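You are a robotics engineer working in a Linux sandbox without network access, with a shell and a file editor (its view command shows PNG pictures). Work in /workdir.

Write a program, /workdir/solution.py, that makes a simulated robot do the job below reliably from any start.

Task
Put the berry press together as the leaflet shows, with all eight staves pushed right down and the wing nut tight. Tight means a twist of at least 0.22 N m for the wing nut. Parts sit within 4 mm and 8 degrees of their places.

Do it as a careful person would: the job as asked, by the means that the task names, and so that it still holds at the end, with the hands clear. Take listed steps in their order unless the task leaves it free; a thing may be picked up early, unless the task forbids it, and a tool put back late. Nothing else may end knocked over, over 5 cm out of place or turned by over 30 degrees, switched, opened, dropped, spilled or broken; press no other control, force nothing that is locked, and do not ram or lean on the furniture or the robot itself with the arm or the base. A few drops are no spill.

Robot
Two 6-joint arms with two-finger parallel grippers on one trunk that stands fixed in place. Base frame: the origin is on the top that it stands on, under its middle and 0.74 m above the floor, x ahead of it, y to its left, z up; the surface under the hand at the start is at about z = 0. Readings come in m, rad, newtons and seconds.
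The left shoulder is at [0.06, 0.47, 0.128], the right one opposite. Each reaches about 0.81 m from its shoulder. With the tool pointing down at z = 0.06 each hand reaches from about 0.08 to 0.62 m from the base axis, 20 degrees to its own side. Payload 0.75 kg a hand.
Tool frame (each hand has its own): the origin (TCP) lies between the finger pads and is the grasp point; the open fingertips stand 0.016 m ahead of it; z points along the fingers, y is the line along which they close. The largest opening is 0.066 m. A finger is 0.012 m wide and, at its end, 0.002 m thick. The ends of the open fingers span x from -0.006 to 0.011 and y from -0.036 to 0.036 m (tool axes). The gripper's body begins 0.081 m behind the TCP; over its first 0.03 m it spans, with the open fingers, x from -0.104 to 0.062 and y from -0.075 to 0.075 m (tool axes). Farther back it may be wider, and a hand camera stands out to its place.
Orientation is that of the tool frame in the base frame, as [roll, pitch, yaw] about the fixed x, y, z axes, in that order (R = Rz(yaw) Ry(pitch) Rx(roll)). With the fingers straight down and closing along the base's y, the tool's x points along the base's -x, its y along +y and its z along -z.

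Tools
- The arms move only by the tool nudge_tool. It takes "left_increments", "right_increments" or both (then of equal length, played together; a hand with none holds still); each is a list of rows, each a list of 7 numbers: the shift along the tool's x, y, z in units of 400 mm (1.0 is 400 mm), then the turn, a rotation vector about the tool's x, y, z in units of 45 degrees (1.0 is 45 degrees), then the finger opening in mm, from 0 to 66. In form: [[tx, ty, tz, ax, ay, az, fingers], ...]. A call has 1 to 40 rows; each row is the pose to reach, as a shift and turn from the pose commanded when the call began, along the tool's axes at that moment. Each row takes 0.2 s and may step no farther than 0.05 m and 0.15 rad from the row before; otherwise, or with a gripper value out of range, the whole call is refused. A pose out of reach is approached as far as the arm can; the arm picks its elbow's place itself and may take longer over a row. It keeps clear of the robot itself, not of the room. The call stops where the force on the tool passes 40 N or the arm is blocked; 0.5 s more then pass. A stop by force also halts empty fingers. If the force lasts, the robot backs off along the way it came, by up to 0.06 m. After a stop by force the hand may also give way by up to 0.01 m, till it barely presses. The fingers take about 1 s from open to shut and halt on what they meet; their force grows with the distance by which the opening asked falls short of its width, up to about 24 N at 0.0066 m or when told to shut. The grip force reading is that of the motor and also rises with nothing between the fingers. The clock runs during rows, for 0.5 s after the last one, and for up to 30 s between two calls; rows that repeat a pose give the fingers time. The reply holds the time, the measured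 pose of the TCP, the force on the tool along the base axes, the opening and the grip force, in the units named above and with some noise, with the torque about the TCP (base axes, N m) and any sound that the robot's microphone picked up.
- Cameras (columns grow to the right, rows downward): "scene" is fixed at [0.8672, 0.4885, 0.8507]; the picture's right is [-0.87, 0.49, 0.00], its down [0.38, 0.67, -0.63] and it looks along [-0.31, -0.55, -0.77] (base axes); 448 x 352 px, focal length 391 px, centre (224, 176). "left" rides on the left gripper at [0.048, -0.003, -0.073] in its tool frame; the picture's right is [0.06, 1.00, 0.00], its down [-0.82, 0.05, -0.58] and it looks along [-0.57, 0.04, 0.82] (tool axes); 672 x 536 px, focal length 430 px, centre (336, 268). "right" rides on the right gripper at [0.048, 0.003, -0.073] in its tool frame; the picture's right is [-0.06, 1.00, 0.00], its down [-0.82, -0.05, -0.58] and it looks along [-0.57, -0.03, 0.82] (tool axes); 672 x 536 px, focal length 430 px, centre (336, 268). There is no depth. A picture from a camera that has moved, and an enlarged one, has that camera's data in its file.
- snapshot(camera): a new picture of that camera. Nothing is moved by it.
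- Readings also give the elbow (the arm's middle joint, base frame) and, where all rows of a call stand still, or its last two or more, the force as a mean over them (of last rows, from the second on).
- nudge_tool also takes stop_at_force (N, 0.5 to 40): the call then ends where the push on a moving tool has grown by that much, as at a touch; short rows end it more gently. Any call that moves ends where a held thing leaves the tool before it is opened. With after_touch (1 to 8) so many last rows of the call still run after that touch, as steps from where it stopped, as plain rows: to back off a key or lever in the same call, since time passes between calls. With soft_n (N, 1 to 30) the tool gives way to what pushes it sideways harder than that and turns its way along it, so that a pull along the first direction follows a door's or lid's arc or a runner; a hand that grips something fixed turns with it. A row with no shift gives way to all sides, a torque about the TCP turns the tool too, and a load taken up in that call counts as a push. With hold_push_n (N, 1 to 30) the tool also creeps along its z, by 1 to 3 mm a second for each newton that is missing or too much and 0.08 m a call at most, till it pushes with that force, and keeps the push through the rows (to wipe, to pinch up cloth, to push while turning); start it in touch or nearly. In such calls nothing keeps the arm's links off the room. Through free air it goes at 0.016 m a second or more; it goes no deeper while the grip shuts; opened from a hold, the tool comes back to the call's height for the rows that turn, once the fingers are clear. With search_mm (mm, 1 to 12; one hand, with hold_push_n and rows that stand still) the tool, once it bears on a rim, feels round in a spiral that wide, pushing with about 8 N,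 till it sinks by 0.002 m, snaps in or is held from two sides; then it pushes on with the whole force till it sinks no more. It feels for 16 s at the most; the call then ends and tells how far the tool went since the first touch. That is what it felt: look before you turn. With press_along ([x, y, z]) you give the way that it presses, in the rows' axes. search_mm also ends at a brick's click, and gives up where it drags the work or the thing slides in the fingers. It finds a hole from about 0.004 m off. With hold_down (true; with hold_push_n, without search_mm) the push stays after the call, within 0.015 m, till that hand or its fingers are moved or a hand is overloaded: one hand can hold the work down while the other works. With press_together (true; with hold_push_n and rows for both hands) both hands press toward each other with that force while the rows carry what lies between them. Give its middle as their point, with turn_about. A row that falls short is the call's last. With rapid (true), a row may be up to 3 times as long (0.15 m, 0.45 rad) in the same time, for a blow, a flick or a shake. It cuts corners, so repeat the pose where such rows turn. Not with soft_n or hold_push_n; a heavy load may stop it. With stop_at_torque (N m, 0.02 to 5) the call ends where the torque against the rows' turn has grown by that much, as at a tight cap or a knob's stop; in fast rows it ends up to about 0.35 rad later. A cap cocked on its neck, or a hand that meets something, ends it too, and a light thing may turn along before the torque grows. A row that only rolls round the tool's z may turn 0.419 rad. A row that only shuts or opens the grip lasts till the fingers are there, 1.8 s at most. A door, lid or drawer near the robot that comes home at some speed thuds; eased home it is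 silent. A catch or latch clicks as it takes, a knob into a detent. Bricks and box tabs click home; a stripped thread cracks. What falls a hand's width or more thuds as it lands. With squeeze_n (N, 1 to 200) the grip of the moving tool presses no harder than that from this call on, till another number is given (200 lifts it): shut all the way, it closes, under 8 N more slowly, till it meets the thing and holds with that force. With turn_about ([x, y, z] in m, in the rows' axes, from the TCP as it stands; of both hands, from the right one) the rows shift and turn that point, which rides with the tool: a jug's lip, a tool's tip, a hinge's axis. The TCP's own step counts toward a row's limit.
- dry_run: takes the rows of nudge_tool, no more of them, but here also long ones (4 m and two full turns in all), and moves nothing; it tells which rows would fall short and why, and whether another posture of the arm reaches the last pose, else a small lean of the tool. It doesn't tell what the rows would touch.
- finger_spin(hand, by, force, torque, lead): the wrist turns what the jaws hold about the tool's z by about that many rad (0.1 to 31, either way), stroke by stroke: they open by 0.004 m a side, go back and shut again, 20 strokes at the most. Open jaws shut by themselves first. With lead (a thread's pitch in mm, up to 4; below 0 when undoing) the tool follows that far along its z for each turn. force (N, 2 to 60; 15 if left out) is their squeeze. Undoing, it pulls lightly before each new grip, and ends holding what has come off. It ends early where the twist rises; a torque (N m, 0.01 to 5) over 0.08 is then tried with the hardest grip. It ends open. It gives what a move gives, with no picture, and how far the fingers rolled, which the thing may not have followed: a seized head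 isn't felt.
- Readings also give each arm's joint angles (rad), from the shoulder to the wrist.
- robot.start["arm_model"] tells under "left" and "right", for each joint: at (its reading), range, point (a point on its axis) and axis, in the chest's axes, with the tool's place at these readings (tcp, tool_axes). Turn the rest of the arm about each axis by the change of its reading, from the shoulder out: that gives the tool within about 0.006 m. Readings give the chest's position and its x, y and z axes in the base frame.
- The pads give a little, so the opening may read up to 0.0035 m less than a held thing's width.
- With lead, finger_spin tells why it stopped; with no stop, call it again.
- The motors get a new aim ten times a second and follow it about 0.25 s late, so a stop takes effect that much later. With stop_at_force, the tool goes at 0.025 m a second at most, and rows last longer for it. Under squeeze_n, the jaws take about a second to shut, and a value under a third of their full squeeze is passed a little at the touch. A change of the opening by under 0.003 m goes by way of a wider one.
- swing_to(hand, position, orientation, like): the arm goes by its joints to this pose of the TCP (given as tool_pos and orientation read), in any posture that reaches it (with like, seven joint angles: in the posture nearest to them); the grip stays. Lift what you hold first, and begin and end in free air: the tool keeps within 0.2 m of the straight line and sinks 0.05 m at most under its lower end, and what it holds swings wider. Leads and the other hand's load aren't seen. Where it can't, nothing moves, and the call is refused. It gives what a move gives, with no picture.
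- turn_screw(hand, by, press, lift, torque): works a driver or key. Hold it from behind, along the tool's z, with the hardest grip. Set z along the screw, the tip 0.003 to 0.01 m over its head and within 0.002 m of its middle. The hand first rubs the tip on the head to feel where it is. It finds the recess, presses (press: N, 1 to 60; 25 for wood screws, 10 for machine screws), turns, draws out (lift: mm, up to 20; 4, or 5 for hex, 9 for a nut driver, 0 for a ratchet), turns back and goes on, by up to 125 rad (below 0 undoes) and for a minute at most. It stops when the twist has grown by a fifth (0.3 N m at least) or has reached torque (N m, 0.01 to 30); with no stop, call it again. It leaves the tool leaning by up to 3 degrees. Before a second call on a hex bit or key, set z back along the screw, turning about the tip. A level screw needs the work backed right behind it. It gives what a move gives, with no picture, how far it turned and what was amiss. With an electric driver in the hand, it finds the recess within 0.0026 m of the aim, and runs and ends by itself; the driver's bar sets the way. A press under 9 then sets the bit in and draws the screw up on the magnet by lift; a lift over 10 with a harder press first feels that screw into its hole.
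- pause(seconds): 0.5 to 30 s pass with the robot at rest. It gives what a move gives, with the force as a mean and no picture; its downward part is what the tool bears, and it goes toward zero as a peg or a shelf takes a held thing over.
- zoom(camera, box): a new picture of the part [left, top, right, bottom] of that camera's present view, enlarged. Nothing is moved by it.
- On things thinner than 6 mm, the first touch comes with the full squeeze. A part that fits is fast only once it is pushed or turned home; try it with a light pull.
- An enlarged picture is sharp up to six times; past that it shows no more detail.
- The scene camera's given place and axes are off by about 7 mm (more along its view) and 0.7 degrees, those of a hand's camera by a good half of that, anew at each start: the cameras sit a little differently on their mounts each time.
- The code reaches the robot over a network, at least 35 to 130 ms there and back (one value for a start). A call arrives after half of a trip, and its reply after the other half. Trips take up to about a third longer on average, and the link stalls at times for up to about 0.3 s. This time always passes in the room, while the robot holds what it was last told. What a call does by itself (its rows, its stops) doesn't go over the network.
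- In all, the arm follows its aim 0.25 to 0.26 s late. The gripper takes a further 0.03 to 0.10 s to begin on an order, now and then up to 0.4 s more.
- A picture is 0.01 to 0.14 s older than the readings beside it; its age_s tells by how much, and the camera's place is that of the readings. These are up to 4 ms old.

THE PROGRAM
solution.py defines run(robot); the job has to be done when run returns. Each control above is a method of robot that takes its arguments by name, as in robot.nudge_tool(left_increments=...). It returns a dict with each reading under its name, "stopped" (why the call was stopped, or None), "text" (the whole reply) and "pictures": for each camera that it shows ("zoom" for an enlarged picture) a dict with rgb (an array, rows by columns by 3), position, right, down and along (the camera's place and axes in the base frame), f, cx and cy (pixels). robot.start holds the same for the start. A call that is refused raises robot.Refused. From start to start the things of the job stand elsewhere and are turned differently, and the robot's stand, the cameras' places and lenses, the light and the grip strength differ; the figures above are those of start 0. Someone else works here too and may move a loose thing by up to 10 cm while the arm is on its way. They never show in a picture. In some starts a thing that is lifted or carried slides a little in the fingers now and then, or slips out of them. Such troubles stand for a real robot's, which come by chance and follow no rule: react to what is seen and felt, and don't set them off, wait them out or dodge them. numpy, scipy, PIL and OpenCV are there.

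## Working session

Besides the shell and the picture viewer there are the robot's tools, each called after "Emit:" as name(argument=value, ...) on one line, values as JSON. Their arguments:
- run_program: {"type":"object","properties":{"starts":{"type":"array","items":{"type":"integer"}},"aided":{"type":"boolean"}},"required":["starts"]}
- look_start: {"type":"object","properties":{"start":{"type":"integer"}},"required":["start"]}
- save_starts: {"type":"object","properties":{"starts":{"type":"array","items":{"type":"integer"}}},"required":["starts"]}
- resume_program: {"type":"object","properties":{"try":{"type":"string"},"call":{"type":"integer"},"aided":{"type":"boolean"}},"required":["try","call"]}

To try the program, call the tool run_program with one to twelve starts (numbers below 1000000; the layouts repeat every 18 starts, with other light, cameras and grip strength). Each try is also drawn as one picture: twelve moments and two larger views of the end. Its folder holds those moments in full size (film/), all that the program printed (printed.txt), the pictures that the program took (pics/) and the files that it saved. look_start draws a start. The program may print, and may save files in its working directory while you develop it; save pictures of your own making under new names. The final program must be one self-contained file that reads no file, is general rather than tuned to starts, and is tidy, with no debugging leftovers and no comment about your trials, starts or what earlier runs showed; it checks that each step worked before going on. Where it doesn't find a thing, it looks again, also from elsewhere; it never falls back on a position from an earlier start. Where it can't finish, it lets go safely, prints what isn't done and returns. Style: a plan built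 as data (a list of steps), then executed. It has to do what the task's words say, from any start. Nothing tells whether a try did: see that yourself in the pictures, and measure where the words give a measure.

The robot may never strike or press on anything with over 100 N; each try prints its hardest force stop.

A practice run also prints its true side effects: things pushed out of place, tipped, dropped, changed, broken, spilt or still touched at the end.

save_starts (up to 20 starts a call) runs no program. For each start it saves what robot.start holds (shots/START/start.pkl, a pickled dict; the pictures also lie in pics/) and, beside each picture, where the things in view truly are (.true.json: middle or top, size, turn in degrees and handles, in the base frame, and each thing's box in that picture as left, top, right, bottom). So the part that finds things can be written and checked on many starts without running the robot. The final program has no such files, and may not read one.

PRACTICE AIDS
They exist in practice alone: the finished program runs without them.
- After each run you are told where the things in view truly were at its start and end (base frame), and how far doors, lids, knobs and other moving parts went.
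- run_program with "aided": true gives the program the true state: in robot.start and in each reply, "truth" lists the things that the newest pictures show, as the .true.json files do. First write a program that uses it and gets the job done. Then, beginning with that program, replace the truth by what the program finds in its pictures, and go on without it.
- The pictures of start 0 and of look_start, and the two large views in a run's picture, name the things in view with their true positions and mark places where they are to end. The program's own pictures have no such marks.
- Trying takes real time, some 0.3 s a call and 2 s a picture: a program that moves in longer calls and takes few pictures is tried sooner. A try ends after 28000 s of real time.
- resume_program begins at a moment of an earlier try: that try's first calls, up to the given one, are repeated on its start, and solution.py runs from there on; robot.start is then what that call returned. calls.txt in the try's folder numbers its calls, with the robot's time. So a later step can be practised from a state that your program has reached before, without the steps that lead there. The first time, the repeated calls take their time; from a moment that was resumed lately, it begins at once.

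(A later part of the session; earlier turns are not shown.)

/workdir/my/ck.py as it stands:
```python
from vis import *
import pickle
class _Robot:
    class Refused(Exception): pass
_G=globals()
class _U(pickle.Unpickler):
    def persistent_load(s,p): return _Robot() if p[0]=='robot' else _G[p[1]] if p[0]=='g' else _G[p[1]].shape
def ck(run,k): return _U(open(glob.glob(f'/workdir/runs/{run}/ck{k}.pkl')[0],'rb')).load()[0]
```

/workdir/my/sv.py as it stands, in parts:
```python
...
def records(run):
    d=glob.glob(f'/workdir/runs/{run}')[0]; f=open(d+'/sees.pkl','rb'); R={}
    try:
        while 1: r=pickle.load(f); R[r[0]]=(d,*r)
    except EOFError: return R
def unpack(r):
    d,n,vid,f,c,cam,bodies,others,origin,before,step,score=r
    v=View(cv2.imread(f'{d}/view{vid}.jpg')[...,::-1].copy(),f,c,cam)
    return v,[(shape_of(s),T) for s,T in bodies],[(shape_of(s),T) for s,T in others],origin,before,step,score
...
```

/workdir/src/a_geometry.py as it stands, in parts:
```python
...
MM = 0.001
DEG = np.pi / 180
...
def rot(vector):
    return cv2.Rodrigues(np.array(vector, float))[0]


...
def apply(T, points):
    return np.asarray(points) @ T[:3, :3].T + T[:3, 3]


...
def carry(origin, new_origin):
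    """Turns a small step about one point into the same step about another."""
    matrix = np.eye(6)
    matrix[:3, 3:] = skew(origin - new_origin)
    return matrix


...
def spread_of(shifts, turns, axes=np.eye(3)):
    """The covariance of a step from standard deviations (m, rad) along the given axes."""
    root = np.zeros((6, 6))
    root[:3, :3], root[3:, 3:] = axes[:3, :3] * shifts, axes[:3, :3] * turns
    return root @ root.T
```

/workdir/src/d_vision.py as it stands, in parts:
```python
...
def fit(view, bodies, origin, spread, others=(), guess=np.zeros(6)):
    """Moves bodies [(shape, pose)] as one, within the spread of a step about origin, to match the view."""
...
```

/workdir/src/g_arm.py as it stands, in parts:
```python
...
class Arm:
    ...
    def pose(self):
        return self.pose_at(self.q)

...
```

Emit:
run_program(starts=[36,67,84,39,40,41,43,45])

```text
start 36: the program ran to its end; ended at 1202 s after 505 calls; force stops 0; side effects: none; picture: runs/025_start36/film.png
truly, at the start (base frame, m): press pan middle [0.55, -0.017, 0.1], turned 92.0 degrees; stave cage middle [0.339, -0.378, 0.042], turned -24.0 degrees; oak stave middle [0.525, 0.105, 0.02], turned -160.0 degrees; oak stave middle [0.525, 0.167, 0.02], turned -160.0 degrees; oak stave middle [0.525, 0.229, 0.02], turned -160.0 degrees; oak stave middle [0.525, 0.291, 0.02], turned -160.0 degrees; oak stave middle [0.405, 0.105, 0.02], turned -160.0 degrees; oak stave middle [0.405, 0.167, 0.02], turned -160.0 degrees; oak stave middle [0.405, 0.229, 0.02], turned -160.0 degrees; oak stave middle [0.405, 0.291, 0.02], turned -160.0 degrees; drain tube middle [0.318, -0.238, 0.013], turned 88.0 degrees; pressing plate middle [0.546, -0.485, 0.026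], turned -39.0 degrees; pressing block middle [0.626, -0.312, 0.022], turned 121.0 degrees; pressing block middle [0.396, -0.002, 0.022], turned -174.0 degrees; thrust collar middle [0.694, 0.097, 0.014], turned -91.0 degrees; wing nut middle [0.646, 0.195, 0.028], turned -179.0 degrees
truly, at the end (base frame, m): press pan middle [0.488, -0.25, 0.1], turned 92.0 degrees; stave cage middle [0.477, -0.251, 0.074], turned -88.0 degrees; oak stave middle [0.513, -0.214, 0.084], turned -133.0 degrees; oak stave middle [0.527, -0.25, 0.084], turned -178.0 degrees; oak stave middle [0.514, -0.285, 0.084], turned 137.0 degrees; oak stave middle [0.442, -0.287, 0.084], turned -133.0 degrees; oak stave middle [0.478, -0.301, 0.084], turned 92.0 degrees; oak stave middle [0.426, -0.252, 0.084], turned -178.0 degrees; oak stave middle [0.44, -0.216, 0.084], turned 137.0 degrees; oak stave middle [0.476, -0.2, 0.084], turned 91.0 degrees; drain tube middle [0.477, -0.25, 0.069], turned 7.0 degrees; pressing plate middle [0.478, -0.25, 0.111], turned 35.0 degrees; pressing block middle [0.477, -0.25, 0.152], turned -178.0 degrees; pressing block middle [0.478, -0.249, 0.136], turned 91.0 degrees; thrust collar middle [0.478, -0.25, 0.165], turned -149.0 degrees; wing nut middle [0.477, -0.251, 0.184], turned 162.0 degrees
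fit stave 1: the stave is not where it was
calls 505 sim 1202 s real 2546 s cpu 271 s

start 67: the program ran to its end; ended at 788 s after 381 calls; force stops 0; side effects: none; picture: runs/025_start67/film.png
truly, at the start (base frame, m): press pan middle [0.591, 0.042, 0.1], turned 82.0 degrees; stave cage middle [0.357, -0.301, 0.038], turned -95.0 degrees; oak stave middle [0.566, 0.186, 0.02], turned -176.0 degrees; oak stave middle [0.566, 0.248, 0.02], turned -176.0 degrees; oak stave middle [0.566, 0.31, 0.02], turned -176.0 degrees; oak stave middle [0.565, 0.372, 0.02], turned -176.0 degrees; oak stave middle [0.446, 0.185, 0.02], turned -176.0 degrees; oak stave middle [0.446, 0.247, 0.02], turned -176.0 degrees; oak stave middle [0.446, 0.309, 0.02], turned -176.0 degrees; oak stave middle [0.445, 0.371, 0.02], turned -176.0 degrees; drain tube middle [0.67, -0.217, 0.039], turned 164.0 degrees; pressing plate middle [0.542, -0.401, 0.026], turned -7.0 degrees; pressing block middle [0.65, -0.333, 0.022], turned -105.0 degrees; pressing block middle [0.455, -0.105, 0.022], turned -41.0 degrees; thrust collar middle [0.716, 0.254, 0.019], turned 69.0 degrees; wing nut middle [0.661, 0.276, 0.028], turned 90.0 degrees
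truly, at the end (base frame, m): press pan middle [0.496, -0.269, 0.1], turned 85.0 degrees; stave cage middle [0.484, -0.267, 0.074], turned 85.0 degrees; oak stave middle [0.566, 0.175, 0.02], turned 36.0 degrees; oak stave middle [0.447, 0.206, 0.02], turned 36.0 degrees; oak stave middle [0.451, -0.229, 0.084], turned -50.0 degrees; oak stave middle [0.488, -0.217, 0.084], turned -95.0 degrees; oak stave middle [0.522, -0.235, 0.084], turned -140.0 degrees; oak stave middle [0.535, -0.272, 0.084], turned 176.0 degrees; oak stave middle [0.517, -0.306, 0.084], turned -50.0 degrees; oak stave middle [0.48, -0.318, 0.084], turned -95.0 degrees; drain tube middle [0.67, -0.217, 0.039], turned 164.0 degrees; pressing plate middle [0.542, -0.401, 0.026], turned -7.0 degrees; pressing block middle [0.65, -0.333, 0.022], turned -105.0 degrees; pressing block middle [0.404, -0.436, 0.008], turned -75.0 degrees; thrust collar middle [0.716, 0.254, 0.019], turned 69.0 degrees; wing nut middle [0.661, 0.276, 0.028], turned 90.0 degrees
fit the cage: the cage is not where it was
fit stave 7: the right hand does not see the stave that is held out
fit stave 7: the right hand does not see the stave that is held out
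fit stave 7: the right hand does not see the stave that is held out
fit stave 7: the right hand does not see the stave that is held out
fit stave 7: the right hand does not see the stave that is held out
fit stave 7: the right hand does not see the stave that is held out
fit stave 7: the right hand does not see the stave that is held out
fit stave 7: the right hand does not see the stave that is held out
GAVE UP at fit stave 7
calls 381 sim 788 s real 1737 s cpu 210 s

start 84: the program ran to its end; ended at 1154 s after 484 calls; force stops 0; side effects: none; picture: runs/025_start84/film.png
truly, at the start (base frame, m): press pan middle [0.474, -0.033, 0.1], turned -20.0 degrees; stave cage middle [0.455, -0.251, 0.044], turned 91.0 degrees; oak stave middle [0.529, 0.11, 0.02], turned 1.0 degrees; oak stave middle [0.528, 0.172, 0.02], turned 1.0 degrees; oak stave middle [0.526, 0.234, 0.02], turned 1.0 degrees; oak stave middle [0.525, 0.296, 0.02], turned 1.0 degrees; oak stave middle [0.409, 0.108, 0.02], turned 1.0 degrees; oak stave middle [0.408, 0.17, 0.02], turned 1.0 degrees; oak stave middle [0.407, 0.232, 0.02], turned 1.0 degrees; oak stave middle [0.405, 0.294, 0.02], turned 1.0 degrees; drain tube middle [0.522, -0.447, 0.039], turned 54.0 degrees; pressing plate middle [0.415, -0.49, 0.025], turned -23.0 degrees; pressing block middle [0.569, -0.267, 0.022], turned -119.0 degrees; pressing block middle [0.683, -0.291, 0.022], turned -148.0 degrees; thrust collar middle [0.639, -0.147, 0.019], turned 150.0 degrees; wing nut middle [0.622, 0.202, 0.028], turned 91.0 degrees
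truly, at the end (base frame, m): press pan middle [0.47, -0.239, 0.1], turned 28.0 degrees; stave cage middle [0.465, -0.229, 0.074], turned -152.0 degrees; oak stave middle [0.417, -0.214, 0.084], turned 164.0 degrees; oak stave middle [0.442, -0.184, 0.084], turned 118.0 degrees; oak stave middle [0.481, -0.18, 0.084], turned -107.0 degrees; oak stave middle [0.514, -0.243, 0.084], turned 163.0 degrees; oak stave middle [0.51, -0.204, 0.084], turned -152.0 degrees; oak stave middle [0.489, -0.273, 0.084], turned 118.0 degrees; oak stave middle [0.451, -0.277, 0.084], turned -107.0 degrees; oak stave middle [0.421, -0.253, 0.084], turned -152.0 degrees; pressing plate middle [0.465, -0.229, 0.111], turned 111.0 degrees; pressing block middle [0.464, -0.228, 0.136], turned -153.0 degrees; pressing block middle [0.466, -0.23, 0.152], turned -63.0 degrees; thrust collar middle [0.465, -0.229, 0.165], turned 132.0 degrees; wing nut middle [0.465, -0.229, 0.184], turned 169.0 degrees; berry press leaflet middle [0.216, -0.126, 0.133], turned 95.0 degrees
calls 484 sim 1154 s real 2577 s cpu 287 s

start 39: the program ran to its end; ended at 1221 s after 509 calls; force stops 0; side effects: none; picture: runs/025_start39/film.png
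truly, at the start (base frame, m): press pan middle [0.489, -0.051, 0.1], turned 92.0 degrees; stave cage middle [0.479, -0.31, 0.044], turned 92.0 degrees; oak stave middle [0.513, 0.104, 0.02], turned 6.0 degrees; oak stave middle [0.512, 0.166, 0.02], turned 6.0 degrees; oak stave middle [0.51, 0.228, 0.02], turned 6.0 degrees; oak stave middle [0.509, 0.29, 0.02], turned 6.0 degrees; oak stave middle [0.393, 0.101, 0.02], turned 6.0 degrees; oak stave middle [0.392, 0.163, 0.02], turned 6.0 degrees; oak stave middle [0.39, 0.225, 0.02], turned 6.0 degrees; oak stave middle [0.389, 0.287, 0.02], turned 6.0 degrees; drain tube middle [0.605, -0.437, 0.039], turned -178.0 degrees; pressing plate middle [0.413, -0.491, 0.025], turned -35.0 degrees; pressing block middle [0.609, -0.277, 0.022], turned 8.0 degrees; pressing block middle [0.534, -0.48, 0.015], turned 4.0 degrees; thrust collar middle [0.631, 0.273, 0.019], turned -23.0 degrees; wing nut middle [0.606, 0.197, 0.028], turned 92.0 degrees
truly, at the end (base frame, m): press pan middle [0.467, -0.214, 0.1], turned 121.0 degrees; stave cage middle [0.456, -0.219, 0.074], turned 121.0 degrees; oak stave middle [0.468, -0.17, 0.084], turned -104.0 degrees; oak stave middle [0.5, -0.193, 0.084], turned -150.0 degrees; oak stave middle [0.505, -0.232, 0.084], turned 165.0 degrees; oak stave middle [0.443, -0.268, 0.084], turned -105.0 degrees; oak stave middle [0.482, -0.263, 0.084], turned 121.0 degrees; oak stave middle [0.412, -0.245, 0.084], turned -149.0 degrees; oak stave middle [0.408, -0.206, 0.084], turned 165.0 degrees; oak stave middle [0.431, -0.176, 0.084], turned 121.0 degrees; pressing plate middle [0.456, -0.22, 0.111], turned 53.0 degrees; pressing block middle [0.456, -0.219, 0.152], turned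 29.0 degrees; pressing block middle [0.456, -0.219, 0.136], turned -59.0 degrees; thrust collar middle [0.456, -0.22, 0.165], turned -84.0 degrees; wing nut middle [0.457, -0.22, 0.184], turned 148.0 degrees
fit stave 1: the stave is not where it was
calls 509 sim 1221 s real 2715 s cpu 289 s

start 40: the program ran to its end; ended at 1151 s after 480 calls; force stops 0; side effects: none; picture: runs/025_start40/film.png
truly, at the start (base frame, m): press pan middle [0.496, -0.05, 0.1], turned 90.0 degrees; stave cage middle [0.445, -0.255, 0.044], turned 90.0 degrees; oak stave middle [0.525, 0.105, 0.02], turned 2.0 degrees; oak stave middle [0.525, 0.167, 0.02], turned 2.0 degrees; oak stave middle [0.525, 0.229, 0.02], turned 2.0 degrees; oak stave middle [0.525, 0.291, 0.02], turned 2.0 degrees; oak stave middle [0.405, 0.105, 0.02], turned 2.0 degrees; oak stave middle [0.405, 0.167, 0.02], turned 2.0 degrees; oak stave middle [0.405, 0.229, 0.02], turned 2.0 degrees; oak stave middle [0.405, 0.291, 0.02], turned 2.0 degrees; drain tube middle [0.307, -0.369, 0.013], turned 90.0 degrees; pressing plate middle [0.553, -0.428, 0.031], turned -35.0 degrees; pressing block middle [0.645, -0.286, 0.022], turned 64.0 degrees; pressing block middle [0.675, 0.059, 0.022], turned -50.0 degrees; thrust collar middle [0.359, -0.073, 0.019], turned -56.0 degrees; wing nut middle [0.62, 0.195, 0.028], turned 90.0 degrees
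truly, at the end (base frame, m): press pan middle [0.479, -0.218, 0.1], turned 118.0 degrees; stave cage middle [0.469, -0.223, 0.074], turned -63.0 degrees; oak stave middle [0.454, -0.271, 0.084], turned -108.0 degrees; oak stave middle [0.424, -0.247, 0.084], turned -152.0 degrees; oak stave middle [0.484, -0.175, 0.084], turned 73.0 degrees; oak stave middle [0.445, -0.178, 0.084], turned -62.0 degrees; oak stave middle [0.514, -0.2, 0.084], turned -152.0 degrees; oak stave middle [0.517, -0.239, 0.084], turned 163.0 degrees; oak stave middle [0.493, -0.268, 0.084], turned -62.0 degrees; pressing plate middle [0.468, -0.223, 0.111], turned -7.0 degrees; pressing block middle [0.47, -0.225, 0.136], turned 118.0 degrees; pressing block middle [0.468, -0.223, 0.152], turned -153.0 degrees; thrust collar middle [0.469, -0.224, 0.165], turned -75.0 degrees; wing nut middle [0.469, -0.224, 0.184], turned -28.0 degrees
calls 480 sim 1151 s real 2523 s cpu 271 s

start 41: the program ran to its end; ended at 1305 s after 558 calls; force stops 0; side effects: none; picture: runs/025_start41/film.png
truly, at the start (base frame, m): press pan middle [0.449, 0.093, 0.1], turned 3.0 degrees; stave cage middle [0.472, -0.091, 0.044], turned -179.0 degrees; oak stave middle [0.52, 0.218, 0.02], turned -3.0 degrees; oak stave middle [0.519, 0.28, 0.02], turned -3.0 degrees; oak stave middle [0.518, 0.342, 0.02], turned -3.0 degrees; oak stave middle [0.517, 0.404, 0.02], turned -3.0 degrees; oak stave middle [0.4, 0.216, 0.02], turned -3.0 degrees; oak stave middle [0.399, 0.278, 0.02], turned -3.0 degrees; oak stave middle [0.398, 0.34, 0.02], turned -3.0 degrees; oak stave middle [0.397, 0.402, 0.02], turned -3.0 degrees; drain tube middle [0.633, -0.049, 0.039], turned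 -72.0 degrees; pressing plate middle [0.59, -0.255, 0.031], turned -119.0 degrees; pressing block middle [0.468, -0.381, 0.015], turned -141.0 degrees; pressing block middle [0.414, -0.208, 0.022], turned 5.0 degrees; thrust collar middle [0.622, 0.029, 0.019], turned 130.0 degrees; wing nut middle [0.614, 0.309, 0.028], turned 91.0 degrees
truly, at the end (base frame, m): press pan middle [0.431, -0.237, 0.1], turned 6.0 degrees; stave cage middle [0.43, -0.225, 0.074], turned -174.0 degrees; oak stave middle [0.469, -0.256, 0.084], turned 141.0 degrees; oak stave middle [0.435, -0.275, 0.084], turned 96.0 degrees; oak stave middle [0.398, -0.265, 0.084], turned -129.0 degrees; oak stave middle [0.379, -0.23, 0.084], turned -174.0 degrees; oak stave middle [0.39, -0.193, 0.084], turned 141.0 degrees; oak stave middle [0.424, -0.174, 0.084], turned -84.0 degrees; oak stave middle [0.461, -0.185, 0.084], turned -129.0 degrees; oak stave middle [0.48, -0.22, 0.084], turned -174.0 degrees; drain tube middle [0.43, -0.226, 0.069], turned -81.0 degrees; pressing plate middle [0.43, -0.225, 0.111], turned -114.0 degrees; pressing block middle [0.43, -0.225, 0.152], turned -84.0 degrees; pressing block middle [0.43, -0.225, 0.136], turned 6.0 degrees; thrust collar middle [0.429, -0.225, 0.165], turned 87.0 degrees; wing nut middle [0.43, -0.226, 0.184], turned -11.0 degrees
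fit the cage: the cage slipped out of the fingers
fit the drain tube: the drain tube cannot be fitted as it is held
fit the thrust collar: the thrust collar slipped out of the fingers
calls 558 sim 1305 s real 2814 s cpu 336 s

start 43: the program ran to its end; ended at 1234 s after 511 calls; force stops 0; side effects: none; picture: runs/025_start43/film.png
truly, at the start (base frame, m): press pan middle [0.519, 0.066, 0.1], turned 169.0 degrees; stave cage middle [0.438, -0.19, 0.044], turned 178.0 degrees; oak stave middle [0.518, 0.214, 0.02], turned 148.0 degrees; oak stave middle [0.518, 0.276, 0.02], turned 148.0 degrees; oak stave middle [0.519, 0.338, 0.02], turned 148.0 degrees; oak stave middle [0.52, 0.4, 0.02], turned 148.0 degrees; oak stave middle [0.398, 0.215, 0.02], turned 148.0 degrees; oak stave middle [0.398, 0.277, 0.02], turned 148.0 degrees; oak stave middle [0.399, 0.339, 0.02], turned 148.0 degrees; oak stave middle [0.4, 0.401, 0.02], turned 148.0 degrees; drain tube middle [0.308, -0.189, 0.025], turned -1.0 degrees; pressing plate middle [0.508, -0.379, 0.025], turned 105.0 degrees; pressing block middle [0.635, -0.245, 0.022], turned 125.0 degrees; pressing block middle [0.574, -0.163, 0.022], turned 169.0 degrees; thrust collar middle [0.655, -0.001, 0.019], turned 43.0 degrees; wing nut middle [0.614, 0.303, 0.028], turned 89.0 degrees
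truly, at the end (base frame, m): press pan middle [0.462, -0.218, 0.1], turned -180.0 degrees; stave cage middle [0.461, -0.228, 0.074], turned 1.0 degrees; oak stave middle [0.426, -0.193, 0.084], turned 135.0 degrees; oak stave middle [0.461, -0.177, 0.084], turned -89.0 degrees; oak stave middle [0.497, -0.192, 0.084], turned -135.0 degrees; oak stave middle [0.512, -0.228, 0.084], turned -180.0 degrees; oak stave middle [0.497, -0.264, 0.084], turned 135.0 degrees; oak stave middle [0.462, -0.279, 0.084], turned 90.0 degrees; oak stave middle [0.426, -0.265, 0.084], turned -135.0 degrees; oak stave middle [0.411, -0.229, 0.084], turned -180.0 degrees; drain tube middle [0.462, -0.228, 0.069], turned -16.0 degrees; pressing plate middle [0.461, -0.229, 0.111], turned 105.0 degrees; pressing block middle [0.462, -0.228, 0.152], turned 90.0 degrees; pressing block middle [0.462, -0.228, 0.136], turned -1.0 degrees; thrust collar middle [0.461, -0.229, 0.165], turned 29.0 degrees; wing nut middle [0.462, -0.229, 0.184], turned 164.0 degrees
bring the pan within reach: the fingers missed the cage, shutting to 0 mm
calls 511 sim 1234 s real 2697 s cpu 297 s

start 45: the program ran to its end; ended at 1133 s after 472 calls; force stops 0; side effects: none; picture: runs/025_start45/film.png
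truly, at the start (base frame, m): press pan middle [0.436, -0.032, 0.1], turned -167.0 degrees; stave cage middle [0.298, -0.267, 0.038], turned -179.0 degrees; oak stave middle [0.511, 0.187, 0.02], turned 11.0 degrees; oak stave middle [0.51, 0.249, 0.02], turned 11.0 degrees; oak stave middle [0.509, 0.311, 0.02], turned 11.0 degrees; oak stave middle [0.508, 0.373, 0.02], turned 11.0 degrees; oak stave middle [0.391, 0.185, 0.02], turned 11.0 degrees; oak stave middle [0.39, 0.247, 0.02], turned 11.0 degrees; oak stave middle [0.389, 0.309, 0.02], turned 11.0 degrees; oak stave middle [0.388, 0.371, 0.02], turned 11.0 degrees; drain tube middle [0.65, -0.254, 0.039], turned -105.0 degrees; pressing plate middle [0.659, -0.16, 0.031], turned 100.0 degrees; pressing block middle [0.419, -0.407, 0.014], turned 21.0 degrees; pressing block middle [0.667, -0.007, 0.022], turned -152.0 degrees; thrust collar middle [0.573, -0.051, 0.019], turned 44.0 degrees; wing nut middle [0.604, 0.278, 0.028], turned 91.0 degrees
truly, at the end (base frame, m): press pan middle [0.464, -0.233, 0.1], turned -151.0 degrees; stave cage middle [0.471, -0.242, 0.074], turned -151.0 degrees; oak stave middle [0.519, -0.256, 0.084], turned 164.0 degrees; oak stave middle [0.495, -0.286, 0.084], turned 119.0 degrees; oak stave middle [0.456, -0.291, 0.084], turned -106.0 degrees; oak stave middle [0.426, -0.266, 0.084], turned -151.0 degrees; oak stave middle [0.422, -0.228, 0.084], turned 164.0 degrees; oak stave middle [0.446, -0.197, 0.084], turned 119.0 degrees; oak stave middle [0.484, -0.194, 0.084], turned -106.0 degrees; oak stave middle [0.514, -0.217, 0.084], turned -151.0 degrees; drain tube middle [0.47, -0.244, 0.069], turned -94.0 degrees; pressing plate middle [0.47, -0.242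, 0.111], turned 84.0 degrees; pressing block middle [0.469, -0.242, 0.136], turned 29.0 degrees; pressing block middle [0.47, -0.242, 0.152], turned -61.0 degrees; thrust collar middle [0.47, -0.242, 0.165], turned 28.0 degrees; wing nut middle [0.47, -0.243, 0.184], turned -14.0 degrees
calls 472 sim 1133 s real 2542 s cpu 273 s
```

```bash
cd /workdir; cat my/lg.sh; cat my/sv.py | head -40; W=150 my/lg.sh 025_start67 9 'xxxx' | head -90
```

```text
#!/bin/bash
# lg.sh RUN FROMSTEP [grep -v pattern]
awk "/==== step $2 /{p=1} p" /workdir/runs/$1/log.txt | grep -v "took\|n0 \|${3:-ZZZ}" | sed 's/ dq \[[^]]*\]//; s/ sd \[[^]]*\]//; s/  */ /g; s/^\[[0-9]* [0-9]*\]//; s/\[ /[/g; s/ \]/]/g' | cut -c1-${W:-170}
from vis import *
def shape_of(n): return LINKS[1] if n=='LINK' else eval(n) if '[' in n else FINGERS[int(n[1:])] if n in('F1','F-1') else globals()[n].shape if isinstance(globals()[n],Kind) else globals()[n]
def records(run):
    d=glob.glob(f'/workdir/runs/{run}')[0]; f=open(d+'/sees.pkl','rb'); R={}
    try:
        while 1: r=pickle.load(f); R[r[0]]=(d,*r)
    except EOFError: return R
def unpack(r):
    d,n,vid,f,c,cam,bodies,others,origin,before,step,score=r
    v=View(cv2.imread(f'{d}/view{vid}.jpg')[...,::-1].copy(),f,c,cam)
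    return v,[(shape_of(s),T) for s,T in bodies],[(shape_of(s),T) for s,T in others],origin,before,step,score
def placed(bodies,origin,step):
    M=pose(origin+step[:3],rot(step[3:]))@pose(-origin); return [(s,M@T) for s,T in bodies]
if __name__=='__main__':
    R=records(sys.argv[1]); ims=[]; refit='r' in sys.argv; full='f' in sys.argv
    for n in [int(a) for a in sys.argv[2:] if a.isdigit()]:
        v,b,o,origin,before,step,score=unpack(R[n])
        if refit: m=fit(v,b,origin,before,o); step,score=m.step,m.score
        try: im=overlay(v,placed(b,origin,step),o,scale=3,crop=not full,pad=30)
        except Exception: im=v.rgb[...,::-1].copy()
        s=min(640/im.shape[1],640/im.shape[0]); im=cv2.resize(im,None,fx=s,fy=s,interpolation=cv2.INTER_AREA)
        cv2.putText(im,'%d %.2f'%(n,score),(4,18),0,.6,(255,0,255),2); ims.append(im)
    mont(ims,'/workdir/my/a.png',min(3,len(ims)))
 ==== step 9 fit stave 7
 is_seated stave
 fetch_stave
 pick left stave 
 l 19 rows at [593. 247. 85.] err [-0.6 -0.5 -2.2] 0.8° w45.9
 see#215 l>stave 0.81 n165 [0.4 0.3 -0.] [0. -0.1 0.]
 see#216 l>nut 0.82 n231 [0.4 -0.1 0.2] [0.1 0. -0.1]
 see#217 l>stave 0.75 n127 [0.4 0.5 -1.2] [-0.2 0.4 -0.4]
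 l 9 rows at [593. 248. 33.] err [-1.3 0. 0.9] 0.2° w46.1
 shut_on left stave 
 l 5 rows at [594. 247. 73.] err [-0.3 -0.8 -3.5] 0.4° w27.3
 hand_over
 l 19 rows at [514. 101. 108.] err [-0.1 -0.2 -1.2] 0.3° w26.2
 see#218 l>stave 0.64 n117 [-2.5 -0.2 -2.1] [-4.9 -2.2 -1.8]
 see#219 l>stave 0.64 n117 [-2.5 -0.2 -2.1] [-4.8 -2.2 -1.8]
 r 18 rows at [453. 41. 195.] err [0.6 0.5 0.8] 0.6° w28.6
 see#220 r>stave 0.12 n150 [0.2 1.6 1.] [-1.2 0.7 -0.3]
 see#221 r>stave 0.15 n134 [-2. 2.9 -0.3] [-4.5 -3. -4.5]
 r 6 rows at [425. 18. 235.] err [-0.6 -1.5 -2.8] 0.5° w28.6
 PRINT fit stave 7: the right hand does not see the stave that is held out
 recover
 r 25 rows at [307. -501. 280.] err [-2.6 -0.6 2.2] 0.4° w28.6
 see#222 s>stave 0.44 n141 [0.9 -2.1 1.3] [0.4 0.2 0.1]
 see#223 s>tube 0.79 n137 [0.4 1.1 0.8] [-0. 0. 0.1]
 see#224 s>plate 0.81 n204 [-0. -0.6 -0.3] [-0.2 -0.1 -0.1]
 see#225 s>block 0.00 n28 [0.4 -0.3 -0.1] [-0.3 0.4 -0.1]
 see#226 s>block 0.83 n139 [-0.2 -1.7 -1.3] [-0.1 -0.2 -0.]
 see#227 s>collar 0.91 n169 [0. -0.3 -0.2] [-0.8 -0. -0.]
 see#228 s>nut 0.80 n230 [-0.4 -0.7 -1.1] [0.3 -0.4 -0.2]
 is_seated stave
 fetch_stave
 hand_over
 l 10 rows at [516. 103. 115.] err [0.8 1. 2.] 0.4° w26.2
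 see#229 l>stave 0.62 n118 [-0.1 0.1 -0.2] [-0.4 -0. 0.1]
 see#230 l>stave 0.63 n118 [0. 0.3 -0.2] [-1. 0.2 -0.]
 r 25 rows at [459. 37. 197.] err [0.3 1.4 -1.3] 0.4° w28.6
 see#231 r>stave 0.10 n153 [-0.1 0.5 0.1] [-0.3 0.1 -0.1]
 see#232 r>stave 0.14 n115 [-2.3 2.4 -0.4] [-3.5 -4.3 -5.8]
 r 6 rows at [434. 10. 234.] err [-0.1 -1.5 -6.6] 1.0° w28.6
 PRINT fit stave 7: the right hand does not see the stave that is held out
 recover
 r 25 rows at [310. -501. 278.] err [-0.1 -1.2 0.] 0.5° w28.6
 see#233 s>stave 0.34 n174 [0.5 -1. 0.4] [0.7 0.2 0.3]
 see#234 s>tube 0.78 n137 [0.4 1.1 0.8] [-0. 0. 0.1]
 see#235 s>plate 0.81 n204 [-0.1 -0.6 -0.3] [-0.2 -0.1 -0.1]
 see#236 s>block 0.00 n28 [0.4 -0.3 -0.1] [-0.3 0.4 -0.1]
 see#237 s>block 0.84 n140 [-0.2 -1.7 -1.3] [-0.1 -0.3 0.]
 see#238 s>collar 0.91 n169 [0. -0.3 -0.2] [-0.8 -0. -0.]
 see#239 s>nut 0.80 n230 [-0.4 -0.7 -1.2] [0.3 -0.4 -0.1]
 is_seated stave
 fetch_stave
 hand_over
 l 10 rows at [515. 102. 112.] err [-0.4 -0.1 -0.6] 0.3° w26.2
 see#240 l>stave 0.62 n118 [0. 0. -0.1] [-0.3 0. 0.1]
 see#241 l>stave 0.63 n119 [0.3 0.8 0.3] [-1.9 0.7 -0.2]
 r 25 rows at [457. 35. 195.] err [-0.7 0.6 0.1] 0.2° w28.6
 see#242 r>stave 0.11 n153 [-0.1 1. 0.5] [-0.8 0.4 -0.2]
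 see#243 r>stave 0.15 n118 [-2.2 2.8 -0.] [-3.9 -3.9 -5.4]
 r 6 rows at [432. 7. 230.] err [-0.7 -1.9 -7.4] 1.0° w28.6
 PRINT fit stave 7: the right hand does not see the stave that is held out
 recover
 r 24 rows at [310. -500. 278.] err [-0.5 -0.3 -0.3] 0.2° w28.6
 see#244 s>stave 0.36 n177 [0.5 -1.1 0.3] [0.6 0.2 0.3]
 see#245 s>tube 0.79 n137 [0.4 1. 0.8] [0. 0.1 0.1]
 see#246 s>plate 0.81 n204 [-0. -0.5 -0.2] [-0.2 -0.1 -0.1]
 see#247 s>block 0.00 n28 [0.4 -0.3 -0.1] [-0.3 0.4 -0.1]
 see#248 s>block 0.83 n147 [-0.2 -1.7 -1.2] [-0.1 -0.3 -0.1]
 see#249 s>collar 0.91 n169 [0. -0.3 -0.1] [-0.8 -0. -0.]
 see#250 s>nut 0.80 n230 [-0.4 -0.8 -1.2] [0.3 -0.4 -0.1]
 is_seated stave
 fetch_stave
 hand_over
 l 10 rows at [515. 102. 112.] err [-0.3 -0.5 -0.5] 0.4° w26.2
 see#251 l>stave 0.63 n118 [0. 0.1 0.] [-0.3 0.1 0.1]
 see#252 l>stave 0.63 n121 [1.1 1.8 -0.6] [-0.8 0.2 0.2]
 r 25 rows at [460. 35. 197.] err [0.9 1.8 1.1] 0.3° w28.6
 see#253 r>stave 0.08 n152 [0.3 0.7 0.6] [-0.6 0.3 -0.2]
 see#254 r>stave 0.17 n125 [-1.9 2.8 -0.7] [-3.6 -3.5 -6.3]
 r 6 rows at [434. 6. 230.] err [-0.5 -1.9 -7.2] 0.9° w28.6
 PRINT fit stave 7: the right hand does not see the stave that is held out
 recover
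 r 24 rows at [309. -500. 278.] err [-1.4 -0.4 -0.1] 0.3° w28.6
 see#255 s>stave 0.35 n179 [0.4 -0.8 0.3] [0.6 0.2 0.3]
 see#256 s>tube 0.79 n137 [0.4 1.1 0.8] [-0. 0. 0.1]
 see#257 s>plate 0.81 n204 [0. -0.5 -0.2] [-0.2 -0.1 -0.1]
 see#258 s>block 0.00 n28 [0.4 -0.3 -0.1] [-0.3 0.4 -0.1]
 see#259 s>block 0.84 n136 [-0.2 -1.5 -1.2] [-0.1 -0.2 0.1]
 see#260 s>collar 0.91 n169 [0. -0.3 -0.2] [-0.8 -0. -0.]
 see#261 s>nut 0.80 n230 [-0.4 -0.7 -1.2] [0.3 -0.4 -0.1]
 is_seated stave
```

```bash
cd /workdir/my; OMP_NUM_THREADS=1 python3 sv.py 025_start67 217 219 221 222 230 232 f
```

```text
(no output)
```

View /workdir/my/a.png

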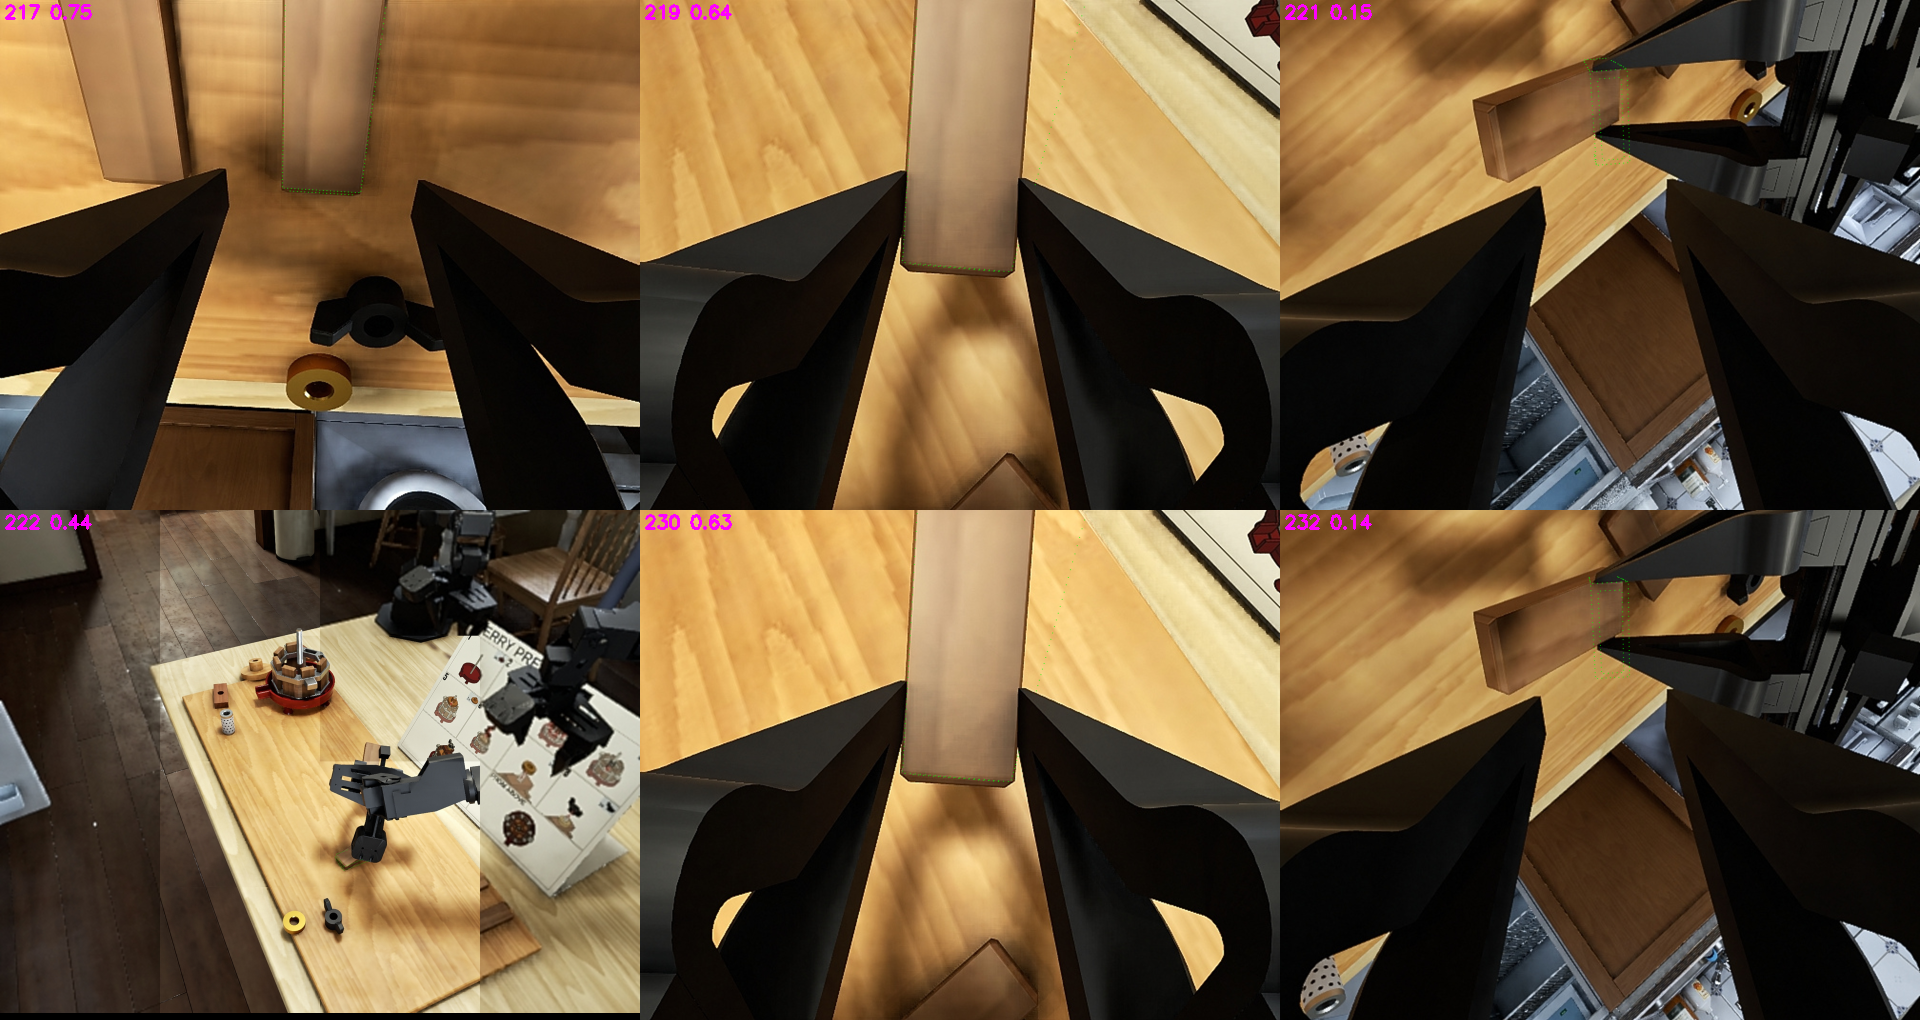

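```bash
cd /workdir/my; sed -n '/^def fit/,/^def [a-z]/p' ../src/d_vision.py; cat tail.py | head -120 | cut -c1-200
```

```text
def fit(view, bodies, origin, spread, others=(), guess=np.zeros(6)):
    """Moves bodies [(shape, pose)] as one, within the spread of a step about origin, to match the view."""
    root = np.linalg.cholesky(spread)
    pixels, normals, rates = gather(view, bodies, guess, origin, others)
    if len(pixels) < 12:
        return Fit(np.zeros(6), spread)
    rates = rates @ root
    near = view.part(pixels, 25 + 3 * np.sqrt((rates ** 2).sum(2).max()))
    steps = guess + search(near, pixels + near.centre - view.centre, normals, rates) @ root.T
    fits = [polish(near, bodies, origin, spread, step, others) for step in steps]
    most = max(f.count for f in fits) + 1
    return max(fits, key=lambda f: f.score * (f.count / most) ** 0.3 - 0.003 * f.step @ np.linalg.solve(spread, f.step))


# ======== development harness (not part of the final program)
import copyreg, json, os, pickle, sys, time, traceback, types
np.set_printoptions(precision=2, suppress=True, linewidth=200)
_G = globals()
_S = dict(calls=0, n=0, log=None, robot=None, t=0, truth=None, step='')
def _L(*a): print('[%d %.0f]' % (_S['calls'], _S['t']), *a, file=_S['log'], flush=True)
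class _Robot:
    def __init__(s, r): s.r, s.start, s.Refused = r, r.start, r.Refused
    def __getattr__(s, name):
        def f(**k):
            r = getattr(s.r, name)(**k); _S['calls'] += 1; _S['t'] = r.get('t', _S['t'])
            if r.get('truth') and r.get('pictures'): _S['truth'] = r['truth']
            opts = {a: b for a, b in k.items() if 'increments' not in a and name != 'swing_to'}
            if r.get('stopped') or (opts and name not in ('zoom', 'snapshot')): _L(name, opts, '|', r.get('stopped'), '|', [l for l in r['text'].split('\n') if not l.startswith(('left_', 'right_', 'ch
            elif 'sound' in r.get('text', '') or 'heard' in r.get('text', ''): _L('SOUND', [l for l in r['text'].split('\n') if 'sound' in l or 'heard' in l])
            return r
        return f
class _P(pickle.Pickler):
    def persistent_id(s, o):
        if isinstance(o, _Robot): return ('robot',)
        if isinstance(o, (Kind, Shape)):
            for n, v in _G.items():
                if v is o: return ('g', n)
                if isinstance(v, Kind) and v.shape is o: return ('shape', n)
        if isinstance(o, type) and _G.get(o.__name__) is o: return ('g', o.__name__)
class _U(pickle.Unpickler):
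    def persistent_load(s, p): return _S['robot'] if p[0] == 'robot' else _G[p[1]] if p[0] == 'g' else _G[p[1]].shape
def _name(w, f):
    return f.kind.name.split()[-1] if isinstance(f, Thing) else 'board' if f is w.board else f.name if isinstance(f, Arm) else 'cam'
_match = World.match
def _shape_name(s):
    for n, v in _G.items():
        if v is s or (isinstance(v, Kind) and v.shape is s): return n
    if s in LINKS: return 'LINKS[%d]' % LINKS.index(s)
    return 'F%d' % (1 if s is FINGERS[1] else -1)
def _mat(w, view, camera, frame, bodies, others, *a, **k):
    m = _match(w, view, camera, frame, bodies, others, *a, **k); _S['n'] += 1
    if not hasattr(view, 'id'):
        view.id = _S['n']; cv2.imwrite('view%d.jpg' % view.id, np.ascontiguousarray(view.rgb[..., ::-1]), [1, 96, cv2.IMWRITE_JPEG_SAMPLING_FACTOR, cv2.IMWRITE_JPEG_SAMPLING_FACTOR_444])
    cam = 'scene' if camera is w.scene else camera.parent.name; m.n = _S['n']
    near = [b for b in others if b[0] is LEAFLET or norm(b[1][:3, 3] - frame.position) < 0.45]
    with open('sees.pkl', 'ab') as f: pickle.dump((m.n, view.id, view.f, view.centre, view.camera, [(_shape_name(s), T) for s, T in bodies], [(_shape_name(s), T) for s, T in near], frame.position, m.b
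    _S['log'].write('[%d %.0f]   see#%d %s>%s%s %.2f n%d %s %s sd %s\n' % (_S['calls'], _S['t'], m.n, cam[0], _name(w, frame), '+%d' % (len(bodies) - 1) if len(bodies) > 1 else '', m.score, m.count, (
    return m
World.match = _mat
_learn = World.learn
def _lea(w, camera, frame, m):
    if m.n != _S['n']: _L('    took #%d' % m.n)
    return _learn(w, camera, frame, m)
World.learn = _lea
_follow = Arm.follow
def _fol(a, goals, *x, **k):
    r = _follow(a, goals, *x, **k)
    e = step_between(a.pose_at(goals[-1]), a.pose)
    _L('  %s %d rows at' % (a.name[0], len(goals)), (a.position / MM).round(0), 'err', (e[:3] / MM).round(1), '%.1f°' % (norm(e[3:]) / DEG), 'dq', ((a.q - goals[-1]) * 1e3).round(0), 'w%.1f' % (a.widt
    return r
Arm.follow = _fol
_call = Arm.call
def _cal(a, *x, **k):
    r = _call(a, *x, **k)
    with open('wrench.txt', 'a') as f: print(a.side, int(a.in_step), *a.q, *a.command, *a.wrench, file=f)
    return r
Arm.call = _cal
def _trace(cls, names):
    for n in names:
        def wrapper(f, n):
            def g(s, *a, **k):
                _L(n, *[x.name if isinstance(x, Arm) else x.kind.name if hasattr(x, 'kind') else '' for x in a])
                return f(s, *a, **k)
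            return g
        if hasattr(cls, n): setattr(cls, n, wrapper(getattr(cls, n), n))
_trace(Assembly, 'pick put_down relay search inspect shut_on let_go line_up take_back is_seated fetch_stave hand_over recover tow grip_nut push look_aside'.split())
def _after(name, say):
    f = getattr(Assembly, name)
    def g(s, *a, **k):
        r = f(s, *a, **k); _L(*say(s, r, *a)); return r
    setattr(Assembly, name, g)
_after('misfit', lambda s, r, seat: ('SEAT', seat.kind.name, 'beside %.1f above %.1f tilt %.1f turned %.1f' % (r[0] / MM, r[1] / MM, r[2] / DEG, r[3] / DEG)))
_after('twist', lambda s, r, a, *x: ('TWIST %.2f' % a, 'q5 %.3f lag %.3f' % (s.builder.q[5], s.builder.command[5] - s.builder.q[5]), s.builder.wrench, 'z %.1f' % (s.builder.position[2] / MM)))
_after('start_thread', lambda s, r, seat: ('THREAD', r, 'rise %.1f' % (s.rise_of(seat, s.builder.held) / MM)))
_after('release_nut', lambda s, r, seat: ('NUT rise %.1f twist %.2f' % (s.rise_of(seat, seat.thing) / MM, seat.twist),))
_after('push_home', lambda s, r, seat, *x: ('PUSH', seat.kind.name, x[2], r, 'rise %.1f' % (s.rise_of(seat, s.builder.held) / MM)))
_after('peer', lambda s, r, a: ('PEERED', r))
def run(robot):
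    _S['robot'] = rb = _Robot(robot); _S['log'] = open('log.txt', 'w'); t0 = time.time()
    conf = json.load(open('/workdir/my/conf.json')); plan = make_plan(); first = 0
    if robot.start['t'] > 0.5:
        job, first, seats, _S['calls'] = _U(open(conf['resume'], 'rb')).load()
        for s, old in zip(plan, seats):
            if s.arguments: s.arguments[0].__dict__.update({k: v for k, v in old[0].__dict__.items() if k in ('thing', 'twist', 'hold')})
    else: job = Assembly(rb)
    _G['_job'] = job
    def save(k, tag=''): _P(open('ck%d%s.pkl' % (k, tag), 'wb')).dump((job, k, [s.arguments for s in plan], _S['calls']))
    _print = print
    def pr(*a, **k):
        if 'file' not in k: _L('PRINT', *a)
        _print(*a, **k)
    _G['print'] = pr
    try:
        for k in range(first, min(len(plan), conf.get('until', 99))):
            if k in conf.get('skip', []): continue
            _S['step'] = k
            if 'exec' in conf: exec(open(conf['exec']).read(), _G, dict(job=job, plan=plan, k=k))
            _L('==== step', k, plan[k].name); save(k); _S['save'] = lambda tag, k=k: (save(k, tag), _L('saved', k, tag))
            if not carry_out(job, plan[k]): print('GAVE UP at', plan[k].name); save(k, 'x'); carry_out(job, plan[-1], 2); break
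        else: _L('==== end'); save(k + 1)
    except BaseException: print(traceback.format_exc()[-900:])
    for a in job.arms: _L(a.name, 'offsets', a.errors[:6] / DEG, a.errors[6:9] / MM, a.errors[9:11] / DEG, 'mount', step_between(a.mount, a.camera.local)[:3] / MM, 'trim', a.trim.ravel() * 1e3)
    print('calls', _S['calls'], 'sim %.0f s real %.0f s cpu %.0f s' % (_S['t'], time.time() - t0, time.process_time()))
```

```bash
cd /workdir/my; cat > t37.py <<'E'
from sv import *
from ck import ck
R=records('025_start67')
job=ck('025_start67','9x'); arm=job.helper
v,b,o,origin,before,step,score=unpack(R[218])
print(arm.hold.centre/MM, (arm.held.local[:3,3]/MM).round(1))
for n in (218,220):
  v,b,o,origin,before,step,score=unpack(R[n]); T=b[0][1]
  c=apply(T,arm.hold.centre); ax=T[:3,:3]@arm.hold.across
  for a in range(-75,76,15):
    M=pose(c,rot(ax*a*DEG))@pose(-c); T2=M@T
    ab=carry(c,T2[:3,3]); sp=ab@spread_of(np.array([3,3,3])*MM,np.array([3,3,3])*DEG)@ab.T+ab@np.outer(np.r_[0,0,0,ax],np.r_[0,0,0,ax])@ab.T*(6*DEG)**2
    m=fit(v,[(b[0][0],T2)],T2[:3,3],sp,o); print(n,a,'%.2f'%m.score,m.count,(m.step[:3]/MM).round(1),'%.1f'%(m.step[3:]@ax/DEG))
E
OMP_NUM_THREADS=1 python3 t37.py; cat mc2.txt | cut -c1-50,-0 2>/dev/null | head -0; grep -c OK mc2.txt; grep -v 'OK$' mc2.txt
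```

```text
[ -0.  -0. -20.] [23.4  2.  14.7]
218 -75 0.26 202 [-2.2 -2.9  1.4] 4.3
218 -60 0.48 144 [-3.5 -4.4  2.3] 14.7
218 -45 0.88 119 [-1.7 -3.8 -4.6] 11.3
218 -30 0.92 112 [-1.3 -5.  -7.7] -1.2
218 -15 0.92 112 [ -1.7  -7.7 -12.2] -15.9
218 0 0.65 117 [-2.5  0.1 -1.5] 3.8
218 15 0.59 105 [-1.4  1.7 -3. ] -1.6
218 30 0.78 110 [5.5 0.8 0.2] -0.0
218 45 0.40 120 [-3.1  1.1 -1.9] -12.9
218 60 0.11 106 [ 6.  -2.9 -2.7] 4.1
218 75 0.37 213 [ 0.3 -0.2 -0.5] -1.3
220 -75 0.27 230 [-0.4  5.4  0.9] 0.7
220 -60 0.49 256 [-1.2  2.3  6.4] 16.1
220 -45 0.83 256 [ 0.5 -2.1 -1.6] 10.3
220 -30 0.83 256 [ 0.9 -4.2 -6.3] -4.7
220 -15 0.50 269 [-2.5 -4.5 -4.1] -10.3
220 0 0.17 208 [-1.7  6.3  1.9] 10.0
220 15 0.17 213 [-3.2  1.3 -1.8] -2.9
220 30 0.16 270 [-0.2 -0.8 -0.3] -2.0
220 45 0.21 265 [0.4 2.4 1. ] 5.0
220 60 0.25 236 [1.6 5.7 4.1] 6.1
220 75 0.20 172 [ 0.5  1.3 -2.4] 4.3
24
```

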